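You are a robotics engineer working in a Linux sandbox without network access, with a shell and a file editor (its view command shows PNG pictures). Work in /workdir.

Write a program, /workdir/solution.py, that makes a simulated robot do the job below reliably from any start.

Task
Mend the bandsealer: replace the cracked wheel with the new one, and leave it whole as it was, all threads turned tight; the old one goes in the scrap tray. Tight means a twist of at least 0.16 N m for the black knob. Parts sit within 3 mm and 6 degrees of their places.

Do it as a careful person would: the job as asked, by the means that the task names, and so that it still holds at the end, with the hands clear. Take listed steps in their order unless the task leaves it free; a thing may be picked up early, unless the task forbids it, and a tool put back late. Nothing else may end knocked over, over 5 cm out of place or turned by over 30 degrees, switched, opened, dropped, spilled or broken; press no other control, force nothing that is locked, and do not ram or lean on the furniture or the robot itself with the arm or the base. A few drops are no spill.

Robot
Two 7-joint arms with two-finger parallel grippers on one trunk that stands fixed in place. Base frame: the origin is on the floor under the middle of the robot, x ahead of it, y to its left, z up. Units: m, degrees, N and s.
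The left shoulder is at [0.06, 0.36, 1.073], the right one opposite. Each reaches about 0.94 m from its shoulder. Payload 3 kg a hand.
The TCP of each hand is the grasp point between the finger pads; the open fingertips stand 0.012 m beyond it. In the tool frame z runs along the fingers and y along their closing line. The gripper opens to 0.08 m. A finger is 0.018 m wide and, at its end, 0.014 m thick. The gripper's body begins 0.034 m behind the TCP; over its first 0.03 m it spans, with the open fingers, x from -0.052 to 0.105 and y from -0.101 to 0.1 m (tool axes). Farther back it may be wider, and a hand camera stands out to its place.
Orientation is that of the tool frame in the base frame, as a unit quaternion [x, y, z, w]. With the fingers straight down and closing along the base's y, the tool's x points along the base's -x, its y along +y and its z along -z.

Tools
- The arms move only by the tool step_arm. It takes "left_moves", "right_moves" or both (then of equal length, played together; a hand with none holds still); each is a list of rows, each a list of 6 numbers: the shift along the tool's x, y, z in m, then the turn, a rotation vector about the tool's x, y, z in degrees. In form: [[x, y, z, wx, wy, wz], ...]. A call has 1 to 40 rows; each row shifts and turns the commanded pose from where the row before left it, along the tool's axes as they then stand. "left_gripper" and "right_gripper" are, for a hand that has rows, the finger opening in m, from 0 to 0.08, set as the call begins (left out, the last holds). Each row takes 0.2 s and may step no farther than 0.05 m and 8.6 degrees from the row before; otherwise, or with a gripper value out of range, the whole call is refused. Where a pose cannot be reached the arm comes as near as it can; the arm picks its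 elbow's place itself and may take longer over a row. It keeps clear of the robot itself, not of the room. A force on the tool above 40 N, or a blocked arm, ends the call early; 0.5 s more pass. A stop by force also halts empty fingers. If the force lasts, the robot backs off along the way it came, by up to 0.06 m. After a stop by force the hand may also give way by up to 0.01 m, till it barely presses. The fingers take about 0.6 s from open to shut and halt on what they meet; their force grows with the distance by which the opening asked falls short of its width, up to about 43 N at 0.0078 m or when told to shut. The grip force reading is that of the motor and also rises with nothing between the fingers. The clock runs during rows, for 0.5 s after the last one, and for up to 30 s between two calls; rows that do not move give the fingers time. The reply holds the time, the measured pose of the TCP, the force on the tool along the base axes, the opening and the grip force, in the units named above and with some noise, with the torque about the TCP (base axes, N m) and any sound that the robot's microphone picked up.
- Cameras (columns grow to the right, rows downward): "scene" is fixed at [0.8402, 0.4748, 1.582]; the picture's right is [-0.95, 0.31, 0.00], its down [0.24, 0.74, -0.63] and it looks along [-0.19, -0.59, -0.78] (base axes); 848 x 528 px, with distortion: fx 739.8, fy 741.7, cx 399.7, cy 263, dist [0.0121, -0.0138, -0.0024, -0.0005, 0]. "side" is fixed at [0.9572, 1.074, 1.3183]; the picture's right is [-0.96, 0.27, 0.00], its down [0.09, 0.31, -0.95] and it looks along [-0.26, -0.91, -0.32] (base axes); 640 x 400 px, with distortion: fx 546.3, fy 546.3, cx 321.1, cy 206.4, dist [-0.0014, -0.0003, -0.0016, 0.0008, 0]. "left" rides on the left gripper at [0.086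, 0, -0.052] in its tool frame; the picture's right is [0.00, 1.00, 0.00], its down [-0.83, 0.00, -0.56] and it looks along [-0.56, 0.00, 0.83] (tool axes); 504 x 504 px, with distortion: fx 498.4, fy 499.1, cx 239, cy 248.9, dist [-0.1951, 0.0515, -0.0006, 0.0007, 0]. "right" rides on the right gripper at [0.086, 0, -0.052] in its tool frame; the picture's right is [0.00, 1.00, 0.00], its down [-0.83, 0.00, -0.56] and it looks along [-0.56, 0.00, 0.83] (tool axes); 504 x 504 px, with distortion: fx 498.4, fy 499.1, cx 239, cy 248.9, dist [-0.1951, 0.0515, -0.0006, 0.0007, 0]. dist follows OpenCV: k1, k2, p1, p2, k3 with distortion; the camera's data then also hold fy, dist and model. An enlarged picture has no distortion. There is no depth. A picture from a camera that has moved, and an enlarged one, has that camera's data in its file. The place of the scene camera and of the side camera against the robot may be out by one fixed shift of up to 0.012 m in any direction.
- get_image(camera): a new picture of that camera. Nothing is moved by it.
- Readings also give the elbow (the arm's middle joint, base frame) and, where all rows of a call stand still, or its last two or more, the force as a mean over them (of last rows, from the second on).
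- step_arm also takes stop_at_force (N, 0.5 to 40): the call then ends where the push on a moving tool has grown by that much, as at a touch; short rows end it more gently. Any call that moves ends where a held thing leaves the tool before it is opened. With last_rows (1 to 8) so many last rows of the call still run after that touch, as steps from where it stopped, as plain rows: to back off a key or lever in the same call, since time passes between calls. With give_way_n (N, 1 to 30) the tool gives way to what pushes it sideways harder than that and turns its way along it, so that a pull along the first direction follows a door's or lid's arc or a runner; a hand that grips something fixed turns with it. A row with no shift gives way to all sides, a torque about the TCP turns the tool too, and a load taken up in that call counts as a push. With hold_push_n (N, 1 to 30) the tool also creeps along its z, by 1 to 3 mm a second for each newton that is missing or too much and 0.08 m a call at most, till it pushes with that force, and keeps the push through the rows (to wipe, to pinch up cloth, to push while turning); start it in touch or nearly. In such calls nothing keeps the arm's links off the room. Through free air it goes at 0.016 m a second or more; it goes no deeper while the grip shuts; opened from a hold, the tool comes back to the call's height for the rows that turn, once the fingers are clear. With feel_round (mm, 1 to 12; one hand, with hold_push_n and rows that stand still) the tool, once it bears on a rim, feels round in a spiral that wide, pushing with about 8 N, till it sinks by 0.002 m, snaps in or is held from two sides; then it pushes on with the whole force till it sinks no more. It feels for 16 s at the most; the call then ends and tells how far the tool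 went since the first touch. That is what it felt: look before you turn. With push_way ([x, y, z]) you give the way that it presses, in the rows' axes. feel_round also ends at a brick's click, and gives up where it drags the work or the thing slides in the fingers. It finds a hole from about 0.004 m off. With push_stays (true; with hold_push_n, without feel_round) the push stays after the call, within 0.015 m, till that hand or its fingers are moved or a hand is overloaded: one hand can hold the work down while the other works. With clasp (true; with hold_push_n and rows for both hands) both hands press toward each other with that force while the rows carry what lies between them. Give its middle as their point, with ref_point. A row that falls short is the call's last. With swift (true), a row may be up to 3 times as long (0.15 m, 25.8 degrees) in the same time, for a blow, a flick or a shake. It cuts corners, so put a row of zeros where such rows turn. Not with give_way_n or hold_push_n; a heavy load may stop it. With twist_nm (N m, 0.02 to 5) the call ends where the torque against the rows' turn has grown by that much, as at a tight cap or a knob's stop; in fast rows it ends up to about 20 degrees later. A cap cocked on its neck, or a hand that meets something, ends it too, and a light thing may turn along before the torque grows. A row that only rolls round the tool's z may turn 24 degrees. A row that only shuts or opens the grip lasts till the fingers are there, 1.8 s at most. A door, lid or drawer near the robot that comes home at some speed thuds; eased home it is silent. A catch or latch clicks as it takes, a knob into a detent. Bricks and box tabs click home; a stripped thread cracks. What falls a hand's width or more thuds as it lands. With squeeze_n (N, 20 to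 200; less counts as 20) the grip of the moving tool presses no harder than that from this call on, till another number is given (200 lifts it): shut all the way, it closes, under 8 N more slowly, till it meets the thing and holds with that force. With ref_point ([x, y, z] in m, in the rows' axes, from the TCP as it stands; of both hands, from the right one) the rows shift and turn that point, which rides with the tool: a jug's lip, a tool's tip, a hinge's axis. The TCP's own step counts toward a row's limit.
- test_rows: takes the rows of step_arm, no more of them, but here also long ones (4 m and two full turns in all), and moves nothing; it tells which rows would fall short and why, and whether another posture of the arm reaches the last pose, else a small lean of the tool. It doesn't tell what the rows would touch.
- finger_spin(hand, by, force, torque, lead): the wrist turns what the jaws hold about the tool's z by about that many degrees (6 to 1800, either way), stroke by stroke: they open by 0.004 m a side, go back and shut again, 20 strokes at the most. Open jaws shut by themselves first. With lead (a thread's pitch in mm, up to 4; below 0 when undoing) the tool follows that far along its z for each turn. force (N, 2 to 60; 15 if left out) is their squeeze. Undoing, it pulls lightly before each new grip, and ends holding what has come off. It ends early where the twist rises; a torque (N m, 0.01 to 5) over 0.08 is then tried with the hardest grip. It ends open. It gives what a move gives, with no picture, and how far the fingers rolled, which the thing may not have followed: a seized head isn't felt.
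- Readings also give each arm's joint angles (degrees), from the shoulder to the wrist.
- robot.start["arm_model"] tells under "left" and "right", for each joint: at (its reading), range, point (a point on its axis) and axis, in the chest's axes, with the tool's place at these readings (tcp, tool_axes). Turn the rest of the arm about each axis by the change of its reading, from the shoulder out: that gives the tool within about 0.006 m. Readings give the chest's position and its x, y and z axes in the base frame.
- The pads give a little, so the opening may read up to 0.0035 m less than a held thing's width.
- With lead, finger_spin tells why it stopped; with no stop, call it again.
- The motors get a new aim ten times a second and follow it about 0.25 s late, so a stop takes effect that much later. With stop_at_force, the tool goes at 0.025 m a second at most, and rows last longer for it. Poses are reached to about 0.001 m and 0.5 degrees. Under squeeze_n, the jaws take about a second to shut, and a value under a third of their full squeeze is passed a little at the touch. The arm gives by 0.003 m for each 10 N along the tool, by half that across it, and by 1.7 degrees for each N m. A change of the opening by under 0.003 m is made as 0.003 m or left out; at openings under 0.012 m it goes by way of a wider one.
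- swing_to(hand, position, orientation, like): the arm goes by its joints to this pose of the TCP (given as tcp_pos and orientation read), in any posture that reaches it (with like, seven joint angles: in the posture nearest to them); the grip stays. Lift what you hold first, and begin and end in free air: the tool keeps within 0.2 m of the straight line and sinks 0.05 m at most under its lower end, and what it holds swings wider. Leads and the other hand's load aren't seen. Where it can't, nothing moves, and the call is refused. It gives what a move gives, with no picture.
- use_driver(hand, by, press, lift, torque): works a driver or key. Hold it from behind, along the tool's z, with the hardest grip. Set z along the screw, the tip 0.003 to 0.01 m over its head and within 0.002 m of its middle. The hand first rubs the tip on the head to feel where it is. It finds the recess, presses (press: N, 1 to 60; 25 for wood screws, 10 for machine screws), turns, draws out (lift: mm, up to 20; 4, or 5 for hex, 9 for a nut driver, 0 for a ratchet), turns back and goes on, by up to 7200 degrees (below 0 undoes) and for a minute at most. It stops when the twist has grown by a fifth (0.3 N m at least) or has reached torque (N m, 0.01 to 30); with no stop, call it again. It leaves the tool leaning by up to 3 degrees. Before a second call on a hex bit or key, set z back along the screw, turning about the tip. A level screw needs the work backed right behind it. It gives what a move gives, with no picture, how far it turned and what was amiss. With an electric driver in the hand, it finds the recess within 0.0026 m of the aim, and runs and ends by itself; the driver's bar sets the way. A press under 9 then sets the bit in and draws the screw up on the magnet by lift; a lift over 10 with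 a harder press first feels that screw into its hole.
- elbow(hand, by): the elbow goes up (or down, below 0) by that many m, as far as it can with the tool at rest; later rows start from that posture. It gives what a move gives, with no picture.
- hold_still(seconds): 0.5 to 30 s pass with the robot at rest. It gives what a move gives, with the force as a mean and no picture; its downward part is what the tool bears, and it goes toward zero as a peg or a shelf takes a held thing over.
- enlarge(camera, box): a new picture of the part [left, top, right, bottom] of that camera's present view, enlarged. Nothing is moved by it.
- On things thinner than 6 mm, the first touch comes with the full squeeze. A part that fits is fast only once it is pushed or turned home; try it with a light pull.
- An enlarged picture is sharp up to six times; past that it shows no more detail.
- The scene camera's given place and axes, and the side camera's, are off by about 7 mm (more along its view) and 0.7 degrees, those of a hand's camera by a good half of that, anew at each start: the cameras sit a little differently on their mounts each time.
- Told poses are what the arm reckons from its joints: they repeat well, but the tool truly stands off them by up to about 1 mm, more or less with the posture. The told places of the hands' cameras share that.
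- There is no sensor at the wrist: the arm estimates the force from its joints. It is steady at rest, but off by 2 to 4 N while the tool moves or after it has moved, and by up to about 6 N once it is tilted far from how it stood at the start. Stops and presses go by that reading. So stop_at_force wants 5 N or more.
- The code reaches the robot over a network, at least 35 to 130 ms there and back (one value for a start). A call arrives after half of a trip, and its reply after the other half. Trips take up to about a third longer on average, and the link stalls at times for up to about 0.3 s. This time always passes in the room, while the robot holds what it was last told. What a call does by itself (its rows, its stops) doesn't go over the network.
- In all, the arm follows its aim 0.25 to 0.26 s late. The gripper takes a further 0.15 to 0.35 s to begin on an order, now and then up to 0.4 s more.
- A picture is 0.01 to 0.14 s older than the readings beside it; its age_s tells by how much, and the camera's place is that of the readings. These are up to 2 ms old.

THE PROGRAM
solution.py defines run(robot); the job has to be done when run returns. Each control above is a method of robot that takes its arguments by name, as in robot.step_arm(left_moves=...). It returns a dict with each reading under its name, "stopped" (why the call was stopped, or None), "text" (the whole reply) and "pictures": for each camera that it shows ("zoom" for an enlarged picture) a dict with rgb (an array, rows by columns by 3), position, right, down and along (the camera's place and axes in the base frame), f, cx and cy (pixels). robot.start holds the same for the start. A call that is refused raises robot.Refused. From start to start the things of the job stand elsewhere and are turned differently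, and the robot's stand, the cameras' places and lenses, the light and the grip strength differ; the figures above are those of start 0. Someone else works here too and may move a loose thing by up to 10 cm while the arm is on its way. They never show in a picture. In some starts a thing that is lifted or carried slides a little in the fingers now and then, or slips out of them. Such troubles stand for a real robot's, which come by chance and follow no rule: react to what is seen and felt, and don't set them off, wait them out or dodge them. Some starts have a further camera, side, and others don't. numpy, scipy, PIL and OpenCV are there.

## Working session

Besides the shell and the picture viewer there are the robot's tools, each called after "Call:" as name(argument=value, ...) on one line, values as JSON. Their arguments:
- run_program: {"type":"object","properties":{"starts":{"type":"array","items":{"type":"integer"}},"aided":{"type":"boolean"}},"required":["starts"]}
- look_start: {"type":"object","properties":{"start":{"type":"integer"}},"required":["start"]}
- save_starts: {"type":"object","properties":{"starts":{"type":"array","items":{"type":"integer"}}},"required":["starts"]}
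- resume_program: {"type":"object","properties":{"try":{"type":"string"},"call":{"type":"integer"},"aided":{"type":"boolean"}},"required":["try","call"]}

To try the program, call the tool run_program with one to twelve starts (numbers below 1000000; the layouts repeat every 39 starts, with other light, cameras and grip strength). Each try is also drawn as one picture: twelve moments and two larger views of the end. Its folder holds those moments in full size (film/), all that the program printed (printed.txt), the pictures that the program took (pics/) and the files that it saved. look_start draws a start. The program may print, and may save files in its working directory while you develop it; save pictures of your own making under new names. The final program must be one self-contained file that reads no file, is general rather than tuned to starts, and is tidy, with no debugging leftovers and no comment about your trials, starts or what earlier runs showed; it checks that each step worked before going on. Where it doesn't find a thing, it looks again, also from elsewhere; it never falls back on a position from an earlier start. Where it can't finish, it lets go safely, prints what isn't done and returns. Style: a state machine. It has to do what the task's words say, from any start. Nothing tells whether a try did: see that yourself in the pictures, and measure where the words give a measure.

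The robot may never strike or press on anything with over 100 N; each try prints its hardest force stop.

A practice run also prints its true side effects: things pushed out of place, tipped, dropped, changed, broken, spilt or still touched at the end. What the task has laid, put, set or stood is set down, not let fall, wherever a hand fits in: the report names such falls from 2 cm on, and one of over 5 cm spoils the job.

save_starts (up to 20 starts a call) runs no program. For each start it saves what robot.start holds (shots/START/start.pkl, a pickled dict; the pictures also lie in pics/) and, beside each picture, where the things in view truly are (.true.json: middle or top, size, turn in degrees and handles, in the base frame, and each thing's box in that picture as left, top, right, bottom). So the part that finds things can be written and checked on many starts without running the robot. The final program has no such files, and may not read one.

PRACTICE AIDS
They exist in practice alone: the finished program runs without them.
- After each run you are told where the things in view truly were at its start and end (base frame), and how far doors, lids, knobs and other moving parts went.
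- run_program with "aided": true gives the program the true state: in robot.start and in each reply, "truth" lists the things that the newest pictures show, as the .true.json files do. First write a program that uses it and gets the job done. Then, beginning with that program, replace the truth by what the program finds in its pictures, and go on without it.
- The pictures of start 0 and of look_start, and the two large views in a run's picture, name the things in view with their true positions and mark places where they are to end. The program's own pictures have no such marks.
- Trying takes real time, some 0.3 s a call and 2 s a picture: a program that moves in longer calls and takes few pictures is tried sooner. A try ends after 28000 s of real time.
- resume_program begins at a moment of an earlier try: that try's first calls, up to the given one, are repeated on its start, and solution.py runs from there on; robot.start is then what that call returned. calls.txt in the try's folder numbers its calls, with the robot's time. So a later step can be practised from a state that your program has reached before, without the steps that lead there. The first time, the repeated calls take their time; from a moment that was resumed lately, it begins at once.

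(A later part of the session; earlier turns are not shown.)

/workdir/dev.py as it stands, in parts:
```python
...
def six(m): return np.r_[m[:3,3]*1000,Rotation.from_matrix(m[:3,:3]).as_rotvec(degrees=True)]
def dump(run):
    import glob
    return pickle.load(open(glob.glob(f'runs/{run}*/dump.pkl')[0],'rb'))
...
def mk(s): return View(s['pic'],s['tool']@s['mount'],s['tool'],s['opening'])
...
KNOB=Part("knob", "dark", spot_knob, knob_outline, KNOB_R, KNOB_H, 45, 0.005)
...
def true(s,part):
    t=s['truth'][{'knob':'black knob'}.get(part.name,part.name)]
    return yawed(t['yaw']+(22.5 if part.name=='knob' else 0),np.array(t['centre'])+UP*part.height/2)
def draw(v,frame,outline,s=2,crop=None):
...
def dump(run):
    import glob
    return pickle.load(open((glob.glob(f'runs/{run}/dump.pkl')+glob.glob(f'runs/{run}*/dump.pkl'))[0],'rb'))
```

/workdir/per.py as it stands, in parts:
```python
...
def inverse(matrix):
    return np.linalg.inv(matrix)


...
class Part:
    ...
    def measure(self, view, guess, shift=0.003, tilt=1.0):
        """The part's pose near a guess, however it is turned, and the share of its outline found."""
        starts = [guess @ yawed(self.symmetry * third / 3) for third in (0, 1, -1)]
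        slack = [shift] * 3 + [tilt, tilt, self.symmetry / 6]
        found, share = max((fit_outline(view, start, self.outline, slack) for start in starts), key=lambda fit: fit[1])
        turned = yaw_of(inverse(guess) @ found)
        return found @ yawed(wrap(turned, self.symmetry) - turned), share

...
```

```bash
cd /workdir && cat lg.sh s.py dev.py ed.py; echo; sh lg.sh 016_start31 "== unscrew" 60 260
```

```text
# lg.sh run from-pattern [n]
sed -n "/$2/,\$p" runs/$1/log.txt | grep -v get_image | head -${3:-60} | sed 's/t_force=8.0/g8/; s/ueeze_n=40.0//; s/truetilt/tt/; s/, / /g' | cut -c1-${4:-330}
# s.py size cols run:n,n ...   montage of hand-camera shots
import sys,cv2,numpy as np,pickle,glob
size,cols=int(sys.argv[1]),int(sys.argv[2]);T=[]
for a in sys.argv[3:]:
    r,ns=a.split(':');D=pickle.load(open(f'runs/{r.replace("_","_start")}/dump.pkl','rb'))
    for n in ns.split(','):
        s=min(D['shots'],key=lambda s:abs(s['n']-int(n)));im=cv2.resize(np.asarray(s['pic']['rgb'],np.uint8)[...,::-1],(size,size),interpolation=cv2.INTER_AREA)
        cv2.putText(im,f"{r}:{s['n']}",(3,14),0,0.5,(0,255,255),1);T.append(im)
while len(T)%cols:T.append(T[0]*0)
cv2.imwrite('v/a.jpg',np.vstack([np.hstack(T[i:i+cols]) for i in range(0,len(T),cols)]))
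from per import *
import per,pickle
np.set_printoptions(suppress=True,linewidth=170,precision=2)
def six(m): return np.r_[m[:3,3]*1000,Rotation.from_matrix(m[:3,:3]).as_rotvec(degrees=True)]
def dump(run):
    import glob
    return pickle.load(open(glob.glob(f'runs/{run}*/dump.pkl')[0],'rb'))
def shot(D,n): return [s for s in D['shots'] if s['n']==n][0]
def mk(s): return View(s['pic'],s['tool']@s['mount'],s['tool'],s['opening'])
W=Worker.__new__(Worker)
KNOB=Part("knob", "dark", spot_knob, knob_outline, KNOB_R, KNOB_H, 45, 0.005)
OLD=Part("cracked wheel", "brown", spot_wheel, wheel_outline, WHEEL_R, WHEEL_H, 90, 0.002)
NEW=Part("new wheel", "red", spot_wheel, wheel_outline, WHEEL_R, WHEEL_H, 90, 0.002)
def true(s,part):
    t=s['truth'][{'knob':'black knob'}.get(part.name,part.name)]
    return yawed(t['yaw']+(22.5 if part.name=='knob' else 0),np.array(t['centre'])+UP*part.height/2)
def draw(v,frame,outline,s=2,crop=None):
    im=cv2.resize(v.rgb.astype(np.uint8),None,fx=s,fy=s,interpolation=cv2.INTER_CUBIC)
    loc=inverse(v.camera)@frame
    for p,t,_ in outline(v,inverse(loc)[:3,3]):
        for u in v.pixels(apply(loc,p)): cv2.circle(im,tuple(np.round((u+.5)*s-.5).astype(int)),1,(0,255,0),-1)
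    p,px,n,tr=find_edges(v,frame,outline,2.5,True)
    for u in px: cv2.circle(im,tuple(np.round((u+.5)*s-.5).astype(int)),1,(0,0,255),-1)
    if crop:
        c=(v.project(apply(frame,[0,0,-.01]))*s).astype(int);c=np.clip(c,crop//2,504*s-crop//2);im=im[c[1]-crop//2:c[1]+crop//2,c[0]-crop//2:c[0]+crop//2]
    return im[...,::-1]
class FakeRobot:
    def __init__(s,i): s.start=pickle.load(open(f'shots/{i%39}/start.pkl','rb'))
def job_from(run,start):
    D=dump(run);J=Job(FakeRobot(start));J.sealer,J.tray,J.room.points=D['sealer'],D['tray'],D['points']
    J.hand=J.fitter=J.handiest(J.sealer[:3,3]);T=D['shots'][-1]
    for p in (J.knob,J.old,J.new):
        try:p.pose=true(T,p)
        except KeyError:pass
    J.shaft=J.sealer
    return J
def topview(J):
    J.map_room();h=(J.room.distance==0).sum(0)*2
    return cv2.applyColorMap(np.clip(h*1.3,0,255).astype(np.uint8),cv2.COLORMAP_JET)[::-1]
def topzoom(J,p,half=.2,s=3):
    J.map_room();h=(J.room.heights-BENCH_Z)*1000
    im=cv2.applyColorMap(np.clip(h*1.6,0,255).astype(np.uint8),cv2.COLORMAP_JET)
    _,r,c=J.room.cells(apply(J.room.to_sealer,p));n=int(half/.002)
    im=cv2.copyMakeBorder(im,n,n,n,n,0)[r:r+2*n,c:c+2*n];im=cv2.resize(im,None,fx=s,fy=s,interpolation=0)
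    for q in apply(J.room.to_sealer,J.room.points):
        u=((q[:2]-apply(J.room.to_sealer,p)[:2]+half)/.002*s).astype(int)
        if q[2]>BENCH_Z+.048: cv2.circle(im,tuple(u),0,(255,255,255))
    return im[::-1]
def job_from(run,start):
    D=dump(f'{run}_start{start}');J=Job(FakeRobot(start));J.sealer,J.tray,J.room.points=D['sealer'],D['tray'],D['points']
    J.hand=J.fitter=J.handiest(J.sealer[:3,3]);T=D['shots'][-1]
    for p in (J.knob,J.old,J.new):
        try:p.pose=true(T,p)
        except KeyError:pass
    J.shaft=J.sealer
    return J
def dump(run):
    import glob
    return pickle.load(open((glob.glob(f'runs/{run}/dump.pkl')+glob.glob(f'runs/{run}*/dump.pkl'))[0],'rb'))
import re
def sub(f,a,b,n=1):
    p='/workdir/src/'+f;s=open(p).read()
    assert a in s,(f,a)
    open(p,'w').write(s.replace(a,b) if n==0 else s.replace(a,b,n))
def fn(f,name,new):
    """replace a def (method or function) by new text"""
    p='/workdir/src/'+f;s=open(p).read()
    m=re.search(r'^( *)def '+name+r'\(',s,re.M);assert m,name
    ind=len(m.group(1));rest=s[m.end():]
    e=re.search(r'\n+(?= {0,%d}[^ \n])'%ind,rest)
    end=m.end()+(e.start() if e else len(rest.rstrip('\n')))
    new=new.strip('\n')
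    if not new: s=s[:m.start()].rstrip('\n')+s[end:]
    else: s=s[:m.start()]+new+s[end:]
    open(p,'w').write(s)

== unscrew cpu 21
37 step l 1 gripper=0.0446  t 49.7 [0.6636 0.0624 0.9428] yaw -45.6 lean 0.0 F [-0.3 1.7 0.3] Mz -0.05 w 0.0451 q7 -8.6  
38 step l 3 t 51.5 [0.6579 0.0618 0.8905] yaw -45.0 lean 0.1 F [-0.5 1.0 1.2] Mz -0.02 w 0.0451 q7 -6.5  
   measure knob share 0.87 d 0.12 moved [-0.4 -1.7 2.4 0.5 0.3 -22.2] tilt 0.6 err [-0.1 0.5 1.6] yaw 0.3 tt 0
40 step l 9 g8 t 54.4 [0.6582 0.0633 0.8529] yaw -45.0 lean 0.1 F [0.1 1.1 0.9] Mz 0.06 w 0.0451 q7 -5.7  
41 fing l 0 by=-720 force=25 lead=-1.25 t 130.4 [0.6582 0.0629 0.8556] yaw -44.8 lean 1.0 F [-0.1 1.6 -0.2] Mz 0.03 w 0.0456 q7 -12.8  ['fingers rolled: -720.0' 'strokes: 7']
   measure knob share 0.60 d 0.10 moved [0.7 -0.2 0.4 -3.9 2.8 0.5] tilt 4.8 err [-0.8 -0.0 1.7] yaw 1.9 tt 0
   measure knob share 0.30 d 0.09 moved [-1.6 -0.7 1.6 -0.7 -1.3 14.8] tilt 1.5 err [-9.7 5.4 3.0] yaw -6.7 tt 0
!! setback the knob is not on its stud
== recover cpu 23
43 step l 1 gripper=0.049600000000000005  t 131.9 [0.6582 0.0629 0.8556] yaw -44.8 lean 1.0 F [-0.2 1.6 -0.2] Mz 0.02 w 0.0494 q7 -12.8  
44 step l 10 t_force=25.0 t 134.5 [0.6575 0.062 0.8953] yaw -44.8 lean 1.0 F [1.3 1.3 -0.2] Mz -0.05 w 0.0494 q7 -13.3  
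== unscrew cpu 23
45 step l 1 gripper=0.06  t 136.4 [0.6575 0.0621 0.8951] yaw -44.8 lean 1.0 F [1.3 1.4 -0.2] Mz -0.06 w 0.0605 q7 -13.3  
46 step l 11 t 139.3 [0.4696 0.0334 1.099] yaw 10.1 lean 0.3 F [0.2 0.7 0.6] Mz 0.02 w 0.0605 q7 47.6  
   measure knob share 0.22 d 0.59 moved [1.7 3.0 0.6 0.0 -0.7 16.4] tilt 0.7 err [25.5 291.0 -99.2] yaw -5.1 tt 0
   measure knob share 0.53 d 0.47 moved [-40.5 -7.4 49.3 -9.0 -1.8 2.0] tilt 9.1 err [41.4 8.7 -50.5] yaw -19.6 tt 0
   measure knob share 0.39 d 0.47 moved [9.4 0.4 -11.6 -0.0 0.0 -12.8] tilt 0.1 err [-28.7 12.5 -111.4] yaw 10.7 tt 0
   measure knob share 0.40 d 0.54 moved [-6.1 4.3 8.7 -0.3 -7.0 -21.0] tilt 7.0 err [103.8 30.4 -91.1] yaw 2.6 tt 0
   measure knob share 0.86 d 0.40 moved [-30.7 -6.4 35.3 0.9 -1.0 22.5] tilt 1.3 err [1.2 -0.3 1.5] yaw 1.0 tt 0
   measure knob share 0.25 d 0.48 moved [-4.2 -2.7 2.5 1.5 -0.3 21.9] tilt 1.5 err [-36.3 225.4 -31.3] yaw 0.4 tt 0
   measure knob share 0.23 d 0.33 moved [-1.1 2.9 -1.1 -5.2 -0.1 19.5] tilt 5.2 err [-235.2 29.0 -34.9] yaw -1.9 tt 0
   measure knob share 0.37 d 0.37 moved [-6.1 -2.3 13.1 -0.7 -1.8 -14.2] tilt 1.9 err [-80.2 1.8 -20.7] yaw 9.3 tt 0
   measure knob share 0.86 d 0.40 moved [-2.8 -2.4 3.5 0.9 -1.0 22.5] tilt 1.3 err [1.1 -0.4 1.7] yaw 1.0 tt 0
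   measure knob share 0.29 d 0.42 moved [-8.1 -7.2 8.3 2.4 0.9 -18.5] tilt 2.5 err [-72.2 186.9 6.5] yaw 5.0 tt 0
   measure knob share 0.24 d 0.30 moved [1.2 1.6 -2.3 3.5 1.2 -0.0] tilt 3.7 err [-234.9 21.7 -4.1] yaw -21.6 tt 0
   measure knob share 0.27 d 0.32 moved [-0.1 -3.4 7.5 0.0 3.1 -0.4] tilt 3.1 err [-256.2 94.7 5.7] yaw -21.9 tt 0
48 step l 3 t 144.2 [0.4442 0.0022 1.1091] yaw 10.0 lean 0.3 F [0.8 2.5 0.8] Mz -0.14 w 0.0605 q7 51.6  
50 step l 3 t 145.5 [0.4355 0.0265 1.1244] yaw 10.0 lean 0.2 F [0.4 0.9 -0.1] Mz -0.01 w 0.0605 q7 49.2  
52 step l 11 t 151.3 [0.639 0.0638 0.9187] yaw 10.2 lean 29.9 F [1.6 0.5 1.7] Mz -0.17 w 0.0605 q7 82.4  
   measure knob share 0.89 d 0.13 moved [-2.1 0.8 -0.7 -0.9 -0.2 -1.7] tilt 1.3 err [-1.1 -0.4 1.0] yaw -0.7 tt 0
54 step l 3 t 152.9 [0.6206 0.0283 0.9283] yaw 10.2 lean 29.9 F [1.8 1.4 1.9] Mz -0.06 w 0.0605 q7 84.3  
56 step l 3 t 154.2 [0.6054 0.0575 0.9438] yaw 10.2 lean 29.9 F [-0.2 0.9 0.3] Mz -0.13 w 0.0605 q7 83.0  
58 step l 1 gripper=0.0446  t 157.2 [0.6054 0.0574 0.9438] yaw 10.2 lean 29.9 F [-0.1 0.9 0.3] Mz -0.13 w 0.0446 q7 83.0  
59 step l 12 t 160.9 [0.6586 0.0623 0.8948] yaw -45.0 lean 0.2 F [-0.3 0.7 1.5] Mz -0.06 w 0.0446 q7 -6.2  
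   measure knob share 0.86 d 0.12 moved [1.2 0.1 0.1 -0.5 -0.1 0.5] tilt 0.5 err [-0.1 0.1 1.1] yaw -0.2 tt 0
61 step l 9 g8 t 163.8 [0.6577 0.0626 0.8548] yaw -45.0 lean 0.1 F [0.1 2.1 1.0] Mz 0.06 w 0.0446 q7 -5.0  
62 fing l 0 by=-720 force=25 lead=-1.25 t 231.5 [0.6583 0.0625 0.8572] yaw -44.9 lean 0.7 F [0.4 0.7 1.9] Mz -0.16 w 0.0456 q7 -10.9  ['fingers rolled: -720.0' 'strokes: 6']
   measure knob share 0.62 d 0.10 moved [-1.6 0.5 0.6 3.8 -2.2 0.8] tilt 4.3 err [-1.1 -0.2 2.1] yaw 0.6 tt 0
64 step l 2 g8 t 232.9 [0.6573 0.0629 0.8584] yaw -44.9 lean 0.3 F [0.5 2.1 -0.3] Mz -0.13 w 0.0456 q7 -11.5  
65 fing l 0 by=-720 force=25 lead=-1.25 t 299.6 [0.6584 0.0627 0.8612] yaw -44.7 lean 0.4 F [0.0 0.1 -1.4] Mz -0.16 w 0.0454 q7 -11.8  ['fingers rolled: -720.0' 'strokes: 6']
   measure knob share 0.46 d 0.10 moved [0.5 -1.7 -2.7 5.6 -1.7 2.0] tilt 5.9 err [1.1 -1.8 -0.7] yaw 2.7 tt 0
   measure knob share 0.28 d 0.08 moved [-0.9 2.5 3.0 -2.3 0.7 -3.8] tilt 2.4 err [-9.0 10.2 4.9] yaw 19.7 tt 0
!! setback the knob is not on its stud
== recover cpu 35
67 step l 1 gripper=0.0494  t 302.0 [0.6584 0.0627 0.8612] yaw -44.7 lean 0.4 F [0.1 0.1 -1.5] Mz -0.14 w 0.0494 q7 -11.8  
68 step l 10 t_force=25.0 t 304.6 [0.6581 0.0622 0.9014] yaw -44.7 lean 0.4 F [2.2 1.0 -1.6] Mz -0.11 w 0.0494 q7 -12.4  
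== unscrew cpu 35
69 step l 1 gripper=0.06  t 306.7 [0.6581 0.0622 0.9012] yaw -44.7 lean 0.4 F [2.2 1.0 -1.5] Mz -0.13 w 0.0605 q7 -12.4  
70 step l 11 t 309.6 [0.469 0.0322 1.0994] yaw 10.2 lean 0.2 F [1.4 2.2 1.1] Mz -0.06 w 0.0605 q7 47.9  
   measure knob share 0.51 d 0.56 moved [18.9 1.7 -21.8 1.6 3.7 -15.7] tilt 4.0 err [100.9 19.4 -126.6] yaw 7.8 tt 0
   measure knob share 0.37 d 0.47 moved [4.2 -1.0 -5.9 -0.8 7.8 13.8] tilt 7.9 err [-31.8 12.7 -110.7] yaw -7.7 tt 0
   measure knob share 0.22 d 0.59 moved [-2.9 -1.1 7.2 0.0 -0.8 16.1] tilt 0.8 err [21.1 286.6 -97.6] yaw -5.4 tt 0
   measure knob share 0.22 d 0.40 moved [0.5 1.7 -2.0 1.4 2.5 19.5] tilt 2.9 err [-229.6 35.4 -106.8] yaw -2.0 tt 0
   measure knob share 0.82 d 0.40 moved [-38.3 -8.1 39.3 1.3 -0.8 22.3] tilt 1.5 err [1.7 -0.4 0.5] yaw 0.8 tt 0
   measure knob share 0.26 d 0.34 moved [0.5 1.8 -5.4 1.0 0.5 3.9] tilt 1.1 err [-235.6 25.5 -44.2] yaw -17.6 tt 0
   measure knob share 0.24 d 0.49 moved [-5.1 -3.5 0.8 1.8 1.0 -19.7] tilt 2.0 err [-35.1 226.2 -38.0] yaw 3.8 tt 0
   measure knob share 0.41 d 0.38 moved [-2.5 -0.9 7.2 -4.8 -0.7 -16.2] tilt 4.9 err [-76.5 2.7 -31.6] yaw 7.3 tt 0
   measure knob share 0.82 d 0.40 moved [-4.4 -2.1 7.4 1.6 -0.2 -22.5] tilt 1.6 err [1.6 -0.4 0.6] yaw 1.0 tt 0
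   measure knob share 0.25 d 0.44 moved [0.7 3.3 -2.1 -0.6 0.2 -20.1] tilt 0.6 err [-61.4 199.0 -8.9] yaw 3.4 tt 0
```

```bash
cd /workdir && cat > t16.py <<'E'
from dev import *
import sys
T=[]
for a in sys.argv[1:]:
    r,ns=a.split(':');D=dump(r.replace('_','_start'))
    for n in ns.split(','):
        s=min(D['shots'],key=lambda s:abs(s['n']-int(n)));v=mk(s);t=true(s,KNOB)
        f,sh=KNOB.measure(v,t)
        print(a,s['n'],sh,six(inverse(t)@f),six(inverse(s['tool'])@t))
        T.append(draw(v,f,knob_outline,2,480))
while len(T)%3:T.append(T[0]*0)
cv2.imwrite('v/a.jpg',np.vstack([np.hstack(T[i:i+3]) for i in range(0,len(T),3)]))
E
python3 t16.py 016_31:39,42,63,66 016_38:42 016_14:42
```

```text
016_31:39,42,63,66 39 0.8817204301075269 [-0.36 -0.23  1.59  0.59 -0.19  0.21] [   0.84    0.89   34.5    99.93 -149.64   -0.15]
016_31:39,42,63,66 42 0.8585858585858586 [-0.25 -0.45  1.21  0.95 -0.43 -0.34] [   0.24   -0.12   -3.4   101.57 -148.55    1.55]
016_31:39,42,63,66 63 0.8863636363636364 [ 0.11  0.11  1.07  0.68 -0.41 -0.58] [   0.58    0.19   -3.8  -101.12  148.29    0.74]
016_31:39,42,63,66 66 0.8938053097345132 [-0.14 -0.19  0.68  0.92 -0.49  0.05] [   0.51   -0.06   -2.8  -101.5   148.15   -0.  ]
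016_38:42 42 0.8240740740740741 [-0.51 -0.45  1.12 -0.84  0.12  0.99] [   1.      0.22   -2.2  -149.55  -99.16   -0.74]
016_14:42 42 0.8449197860962567 [ 0.06  0.78  1.23 -1.01  0.47 -0.08] [  0.29   0.3   -4.3  148.9  100.3   -0.  ]
```

View /workdir/v/a.jpg

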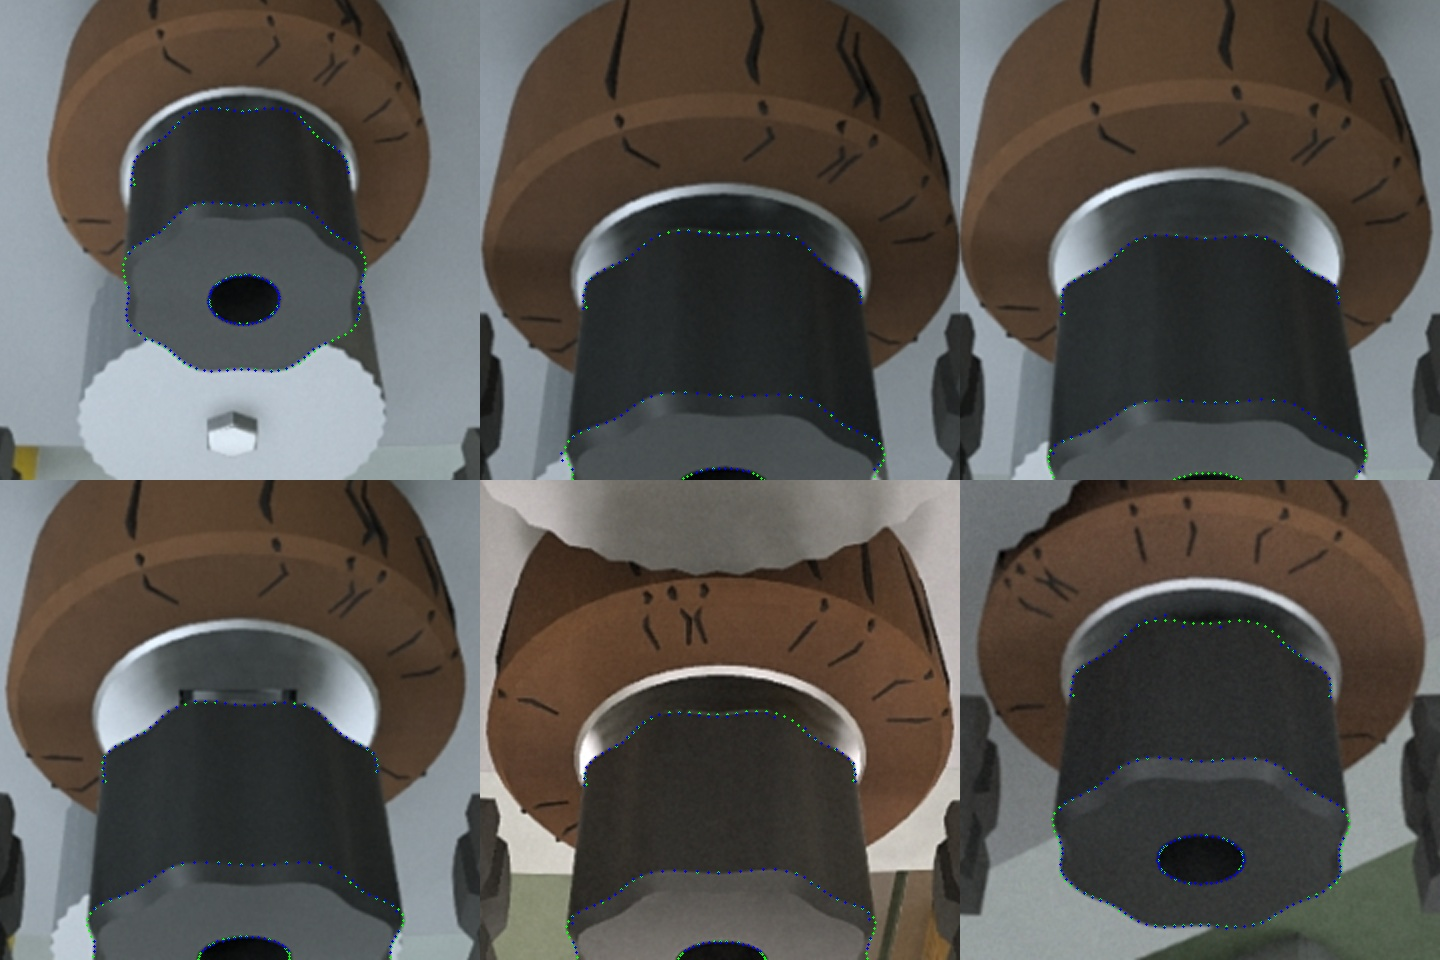

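```bash
cd /workdir && sh lg.sh 016_start5 "== find\|== survey" 200 230 | grep -v "measure.*share 0.[0-4]" | grep "new wheel\|==\|plan\|!!" | head -20; echo; sh lg.sh 016_start20 "== fit_new" 45 250
```

```text
== survey cpu 1
   measure new wheel share 0.58 d 0.55 moved [2.1 4.6 -3.0 0.2 0.3 -22.7] tilt 0.4 err [3.1 3.7 -4.3] yaw 1.3 tt 0
   measure new wheel share 0.57 d 0.54 moved [56.8 55.4 -67.4 0.1 0.5 -22.2] tilt 0.5 err [1.8 2.4 -2.6] yaw 1.8 tt 0
   measure new wheel share 0.87 d 0.75 moved [25.2 -5.5 -9.8 4.4 -11.5 20.7] tilt 12.3 err [353.2 -399.4 54.9] yaw -45.0 tt 0
   measure new wheel share 0.85 d 0.79 moved [23.3 -3.2 -10.4 3.7 -6.3 27.5] tilt 7.2 err [352.4 -414.6 44.6] yaw -38.4 tt 0
== unscrew cpu 29
== park_knob cpu 32
== pull_old cpu 34
   plan cracked wheel left yaw(sealer) 120 lean 0 off [-0.0 -0.0 -2.0] gap 11 strain 0.0 None
== scrap_old cpu 40
== fit_new cpu 42
!! setback the new wheel cannot be reached
== recover cpu 45
== fit_new cpu 45
!! setback the new wheel cannot be reached
== recover cpu 47
== fit_new cpu 47
!! setback the new wheel cannot be reached
== recover cpu 49
== fit_new cpu 49

== fit_new cpu 30
   plan new wheel left yaw(sealer) 113 lean 20 off [0.0 0.0 -2.0] gap 22 strain 0.7 [-0.22 0.029 -0.072]
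82 step r 20 t 313.1 [0.362 -0.4596 1.1555] yaw 0.1 lean 0.4 F [0.9 -1.4 -0.5] Mz -0.02 w 0.0602 q7 -22.1  
83 step r 2 g8 t 314.1 [0.361 -0.4596 1.1525] yaw 0.1 lean 0.2 F [0.2 -2.0 -0.3] Mz 0.1 w 0.0602 q7 -22.4  
84 step l 1 gripper=0.06  t 315.5 [0.3603 0.4598 1.1532] yaw -0.0 lean 0.1 F [-1.2 0.4 0.9] Mz 0.12 w 0.06 q7 -5.9  
85 step l 17 t 319.7 [0.5528 0.0493 1.0993] yaw 10.0 lean 9.8 F [-0.8 -0.6 1.8] Mz 0.05 w 0.06 q7 48.3  
   fit finger_outline share 1.00 moved [-0.7 -0.5 -1.2 -0.0 -0.0 -0.3] at [465.7 34.2 1134.2 93.0 111.5 44.9]
87 step l 1 gripper=0.067  t 321.3 [0.5528 0.0498 1.0996] yaw 10.0 lean 9.8 F [-1.0 -0.5 1.4] Mz 0.03 w 0.067 q7 48.2  
88 step l 14 t 324.8 [0.8003 0.0877 0.8171] yaw 23.3 lean 20.2 F [-0.5 -1.6 1.2] Mz 0.21 w 0.067 q7 63.8  
   measure new wheel share 0.92 d 0.14 moved [-0.6 0.5 1.1 0.1 0.1 0.4] tilt 0.2 err [0.7 0.7 -0.0] yaw 0.8 tt 0
90 step l 2 t 326.5 [0.8076 0.092 0.7956] yaw 23.3 lean 20.2 F [-0.1 -1.4 0.4] Mz 0.13 w 0.067 q7 63.3  
91 step l 9 g8 t 328.9 [0.8173 0.0969 0.7622] yaw 23.2 lean 19.8 F [-0.2 -1.0 1.7] Mz 0.0 w 0.067 q7 62.0  
   measure new wheel share 0.68 d 0.10 moved [-0.8 -0.6 0.4 -0.1 0.2 0.0] tilt 0.2 err [-0.2 0.2 0.4] yaw 0.8 tt 0
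93 step l 1 gripper=0.0  t 331.3 [0.8174 0.0971 0.7625] yaw 23.3 lean 20.0 F [-1.1 -1.0 1.4] Mz -0.04 w 0.0515 q7 62.2  
94 step l 4 t_force=25.0 t 332.7 [0.8179 0.097 0.7741] yaw 23.3 lean 20.0 F [-0.3 -0.8 0.9] Mz -0.03 w 0.0515 q7 61.9  
95 step l 3 t 335.1 [0.8175 0.0966 0.8144] yaw 23.3 lean 20.0 F [0.2 -0.2 1.0] Mz -0.07 w 0.0515 q7 61.1  
96 step l 12 t 338.1 [0.7522 0.0289 0.8142] yaw -60.4 lean 19.9 F [-0.1 -1.3 0.5] Mz -0.09 w 0.0515 q7 -23.3  
97 step l 2 t 339.1 [0.7517 0.0288 0.8011] yaw -60.8 lean 19.6 F [-1.3 -1.7 0.5] Mz 0.2 w 0.0515 q7 -23.5  
   measure new wheel share 0.61 d 0.11 moved [0.1 0.7 0.1 0.4 -0.1 -1.6] tilt 0.4 err [-0.6 0.2 0.0] yaw -0.9 tt 0
   measure new wheel share 0.51 d 0.11 moved [5.0 3.9 -1.3 -2.9 4.4 -9.4] tilt 5.6 err [3.4 -6.2 -6.1] yaw -8.6 tt 0
   measure new wheel share 0.00 d 0.10 moved [0.0 0.0 0.0 -0.0 0.0 0.0] tilt 0.4 err [-2.1 1.8 4.7] yaw 0.7 tt 0
   measure new wheel share 0.00 d 0.11 moved [-0.0 0.0 0.0 -0.0 -0.0 0.0] tilt 15.4 err [-1.0 -0.1 0.1] yaw 1.6 tt 0
   measure new wheel share 0.63 d 0.10 moved [-3.4 -1.5 3.9 8.0 -13.0 -0.6] tilt 0.7 err [-1.2 0.7 0.2] yaw -0.0 tt 0
   measure new wheel share 0.00 d 0.10 moved [0.0 0.0 0.0 -0.0 -0.0 0.0] tilt 15.4 err [-1.8 1.3 4.8] yaw 1.6 tt 0
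   measure new wheel share 0.61 d 0.11 moved [0.6 0.9 0.1 -7.2 12.9 -1.5] tilt 0.4 err [-0.6 0.1 0.0] yaw -0.7 tt 0
   measure new wheel share 0.38 d 0.10 moved [-4.5 -3.8 5.8 -0.0 7.3 38.0] tilt 7.7 err [-5.0 4.9 -0.9] yaw 38.9 tt 0
   measure new wheel share 0.64 d 0.10 moved [-0.4 0.2 -4.1 -7.0 13.1 0.4] tilt 0.5 err [-1.6 1.6 0.4] yaw 1.1 tt 0
   measure new wheel share 0.00 d 0.11 moved [-0.0 0.0 0.0 0.0 -0.0 0.0] tilt 30.4 err [-0.8 -0.6 0.2] yaw 4.1 tt 0
   measure new wheel share 0.00 d 0.11 moved [0.0 0.0 0.0 0.0 -0.0 0.0] tilt 30.4 err [0.1 -2.1 -4.5] yaw 4.1 tt 0
   measure new wheel share 0.00 d 0.10 moved [-0.0 0.0 0.0 0.0 -0.0 0.0] tilt 30.4 err [-1.6 0.8 4.9] yaw 4.1 tt 0
   measure new wheel share 0.31 d 0.11 moved [1.8 -0.5 -1.9 0.5 18.4 35.8] tilt 12.6 err [-1.8 -1.5 -1.7] yaw 38.2 tt 0
   measure new wheel share 0.63 d 0.11 moved [1.8 1.6 5.0 -14.8 25.9 -1.5] tilt 0.4 err [-0.6 0.2 0.1] yaw -0.7 tt 0
   measure new wheel share 0.63 d 0.11 moved [0.3 0.7 -4.8 -14.7 25.9 -1.1] tilt 0.4 err [-0.6 0.2 0.1] yaw -0.3 tt 0
   measure new wheel share 0.00 d 0.11 moved [0.0 0.0 0.0 -0.0 -0.0 0.0] tilt 45.4 err [-0.5 -1.1 0.1] yaw 8.4 tt 0
   measure new wheel share 0.00 d 0.11 moved [0.0 0.0 -0.0 -0.0 -0.0 0.0] tilt 45.4 err [0.3 -2.5 -4.7] yaw 8.4 tt 0
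   measure new wheel share 0.00 d 0.10 moved [0.0 0.0 0.0 -0.0 -0.0 0.0] tilt 45.4 err [-1.3 0.4 4.8] yaw 8.4 tt 0
   measure new wheel share 0.32 d 0.11 moved [3.6 2.7 -6.3 -8.7 29.3 20.6] tilt 14.4 err [2.4 -5.2 -2.6] yaw 22.7 tt 0
   measure new wheel share 0.28 d 0.11 moved [3.4 1.3 -2.2 1.1 -1.3 23.4] tilt 46.3 err [0.5 -4.0 -5.0] yaw 26.5 tt 0
   measure new wheel share 0.32 d 0.11 moved [0.7 1.3 -4.2 -8.5 28.8 18.3] tilt 14.9 err [-0.0 -0.3 1.4] yaw 20.8 tt 0
99 step l 2 t 347.0 [0.7512 0.0274 0.7949] yaw -60.8 lean 20.3 F [1.0 -1.8 0.9] Mz 0.01 w 0.0515 q7 -23.6  
100 step l 7 g8 t 349.0 [0.7522 0.027 0.7664] yaw -60.8 lean 19.8 F [-0.9 0.2 -0.3] Mz 0.03 w 0.0515 q7 -24.3  
101 step l 7 g8 t 350.8 [0.7523 0.0272 0.7624] yaw -61.3 lean 19.9 F [0.7 1.0 0.7] Mz -0.01 w 0.0515 q7 -24.9 stopped in row 6 (left hand): the force on the tool changed by as much as was asked; the commanded pose now lies on the row's line as far al
102 step l 1 gripper=0.06  t 352.0 [0.7523 0.0272 0.7624] yaw -61.3 lean 19.9 F [0.6 0.8 0.6] Mz -0.01 w 0.0595 q7 -24.9  
103 step l 6 t 353.8 [0.7425 0.0455 0.8188] yaw -61.3 lean 20.1 F [-0.1 -1.9 0.5] Mz -0.02 w 0.0595 q7 -24.7  
   measure new wheel share 0.90 d 0.15 moved [1.5 1.3 -0.3 -0.2 0.1 -0.9] tilt 0.2 err [0.3 -0.5 0.4] yaw -0.3 tt 0
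```

```bash
cd /workdir && sh lg.sh 016_start26 "== fit_new" 14 400; echo;  sh lg.sh 016_start42 "== start_knob" 50 330 | grep -v "measure.*share 0.[0-4]"
```

```text
== fit_new cpu 32
   plan new wheel left yaw(sealer) -10 lean -50 off [-4.0 -5.0 -2.0] gap 6 strain 2.3 [0.056 -0.004 -0.006]
83 step l 1 gripper=0.067  t 322.9 [0.5522 -0.0743 0.8253] yaw 13.9 lean 0.2 F [0.7 -0.8 0.2] Mz 0.27 w 0.0676 q7 45.8  
84 step l 2 t 324.9 [0.5522 -0.0745 0.8513] yaw 13.9 lean 0.2 F [-0.8 -0.5 0.9] Mz 0.11 w 0.0676 q7 46.4  
85 step l 28 t 331.0 [0.8827 0.231 0.852] yaw -145.4 lean 50.1 F [-3.0 -2.0 2.5] Mz 0.23 w 0.0676 q7 -85.3  
86 step l 3 t 332.2 [0.8825 0.2304 0.8019] yaw -145.7 lean 50.1 F [-2.1 -2.1 2.0] Mz 0.16 w 0.0676 q7 -82.2  ['the left forearm leant on something up to 11 N']
   measure new wheel share 0.93 d 0.15 moved [-2.2 -1.9 -1.3 0.1 0.2 0.3] tilt 0.2 err [-0.5 -0.2 -0.6] yaw -0.2 tt 0
88 step l 2 t 333.6 [0.8881 0.2298 0.8051] yaw -145.8 lean 50.4 F [-3.2 -1.4 -0.5] Mz 0.21 w 0.0676 q7 -82.9 stopped in row 2 (left hand): the arm was blocked; the commanded pose is now the measured one ['the left forearm leant on something up to 45 N']
!! setback the left hand stopped 25 mm short
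== recover cpu 37
89 step l 1 gripper=0.0716  t 334.6 [0.8878 0.2297 0.8054] yaw -145.9 lean 50.5 F [-3.2 -1.7 0.1] Mz 0.27 w 0.0714 q7 -82.7  ['the left forearm leant on something up to 18 N']
90 step l 10 t_force=25.0 t 337.2 [0.8874 0.2303 0.8422] yaw -145.9 lean 50.4 F [-1.1 -1.6 0.8] Mz 0.16 w 0.0714 q7 -84.8  ['the left forearm leant on something up to 13 N']
== fit_new cpu 37
   plan new wheel left yaw(sealer) -10 lean -50 off [-4.0 -5.0 -2.0] gap 8 strain 2.2 [0.056 -0.004 -0.006]

== start_knob cpu 35
   plan knob right yaw(sealer) -140 lean 0 off [0.0 -0.0 -5.0] gap 12 strain 0.0 None
100 step r 1 gripper=0.0446  t 343.2 [0.5099 -0.3213 0.8948] yaw -57.6 lean 0.3 F [0.5 0.4 -1.6] Mz -0.03 w 0.0441 q7 63.9  
101 step r 14 t 347.6 [0.4472 -0.3988 0.8813] yaw 40.1 lean 0.0 F [2.3 2.7 0.2] Mz -0.13 w 0.0441 q7 -49.7  
   measure knob share 0.93 d 0.13 moved [0.3 0.2 -0.2 0.1 0.2 -0.0] tilt 0.2 err [-0.7 0.0 0.8] yaw 0.4 tt 0
103 step r 2 t 349.0 [0.4465 -0.3998 0.8569] yaw 39.5 lean 0.0 F [0.3 0.4 0.4] Mz -0.11 w 0.0441 q7 -45.6  
104 step r 9 g8 t 351.4 [0.4462 -0.3982 0.8221] yaw 40.0 lean 0.1 F [0.6 1.3 1.0] Mz -0.08 w 0.0441 q7 -37.7  
   measure knob share 0.90 d 0.10 moved [0.2 0.1 0.4 0.0 -0.1 0.0] tilt 0.1 err [-0.8 0.2 1.1] yaw 0.4 tt 0
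106 step r 1 gripper=0.0  t 353.6 [0.4461 -0.3983 0.8221] yaw 40.0 lean 0.1 F [0.5 1.4 1.0] Mz -0.07 w 0.0273 q7 -37.8  
107 step r 4 t_force=25.0 t 355.0 [0.4462 -0.398 0.8336] yaw 40.0 lean 0.1 F [0.2 0.5 -0.1] Mz -0.25 w 0.0273 q7 -40.7  
108 step r 3 t 357.4 [0.4464 -0.3984 0.8642] yaw 40.0 lean 0.1 F [1.0 1.4 -1.8] Mz -0.04 w 0.0269 q7 -47.1  
109 step r 17 t 361.4 [0.5102 -0.3209 0.879] yaw -80.0 lean 0.3 F [1.6 1.1 -0.9] Mz -0.15 w 0.0 q7 89.3 stopped in row 17 (right hand): the held thing left the tool; the commanded pose is now the measured one 
!! setback the knob slipped out of the fingers
== recover cpu 39
110 step r 1 gripper=0.004  t 362.6 [0.5102 -0.321 0.8793] yaw -80.0 lean 0.3 F [1.8 1.2 -1.3] Mz -0.12 w 0.004 q7 89.1  
111 step r 10 t_force=25.0 t 365.2 [0.5098 -0.3204 0.9186] yaw -80.0 lean 0.3 F [1.4 1.2 -0.4] Mz -0.26 w 0.004 q7 83.8  
== start_knob cpu 39
112 step r 1 gripper=0.06  t 366.9 [0.5097 -0.3204 0.9186] yaw -80.0 lean 0.3 F [1.4 1.2 -0.4] Mz -0.27 w 0.0598 q7 83.8  
113 step r 10 t 369.7 [0.4132 -0.1514 1.1003] yaw -60.1 lean 0.0 F [0.5 0.5 1.0] Mz 0.02 w 0.0598 q7 74.9  
   measure knob share 0.56 d 0.46 moved [-3.5 10.6 10.7 5.5 -1.2 -5.5] tilt 5.6 err [10.7 -19.3 -22.6] yaw 3.0 tt 90
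   measure knob share 0.54 d 0.43 moved [2.5 -0.2 -0.6 4.5 1.9 7.9] tilt 4.9 err [0.7 -0.1 -2.0] yaw 16.3 tt 90
115 step r 3 t 376.0 [0.4331 -0.1866 1.11] yaw -60.3 lean 0.1 F [-0.1 2.4 0.0] Mz -0.02 w 0.0598 q7 71.0  
117 step r 4 t 377.5 [0.3965 -0.1216 1.1255] yaw -60.3 lean 0.0 F [2.1 0.6 -0.6] Mz -0.12 w 0.0598 q7 78.0  
119 step r 11 t 383.9 [0.4951 -0.2981 0.9188] yaw -69.7 lean 29.6 F [0.8 1.2 0.1] Mz -0.02 w 0.0598 q7 108.3  
121 step r 2 t 386.4 [0.4992 -0.3217 0.9204] yaw -70.0 lean 30.3 F [1.1 0.7 0.1] Mz -0.01 w 0.0598 q7 104.6  
   measure knob share 0.57 d 0.17 moved [4.6 -17.5 -9.0 12.1 -1.7 -10.2] tilt 16.6 err [7.2 -16.1 -12.5] yaw 5.6 tt 90
125 step r 11 t 391.9 [0.3139 -0.2368 1.0991] yaw -40.2 lean 10.1 F [0.0 1.9 -1.0] Mz -0.13 w 0.0598 q7 55.0  
   measure knob share 0.53 d 0.56 moved [-4.5 1.0 5.4 -8.1 -1.8 -9.1] tilt 8.3 err [91.1 -57.8 -93.9] yaw -0.8 tt 90
   measure knob share 0.55 d 0.44 moved [-21.0 11.3 20.6 4.2 -3.9 20.0] tilt 5.7 err [8.6 -7.4 -12.8] yaw -16.3 tt 90
   measure knob share 0.60 d 0.43 moved [1.4 -1.6 -3.4 3.5 -4.1 21.4] tilt 5.4 err [0.9 -2.3 -4.8] yaw -15.0 tt 90
```

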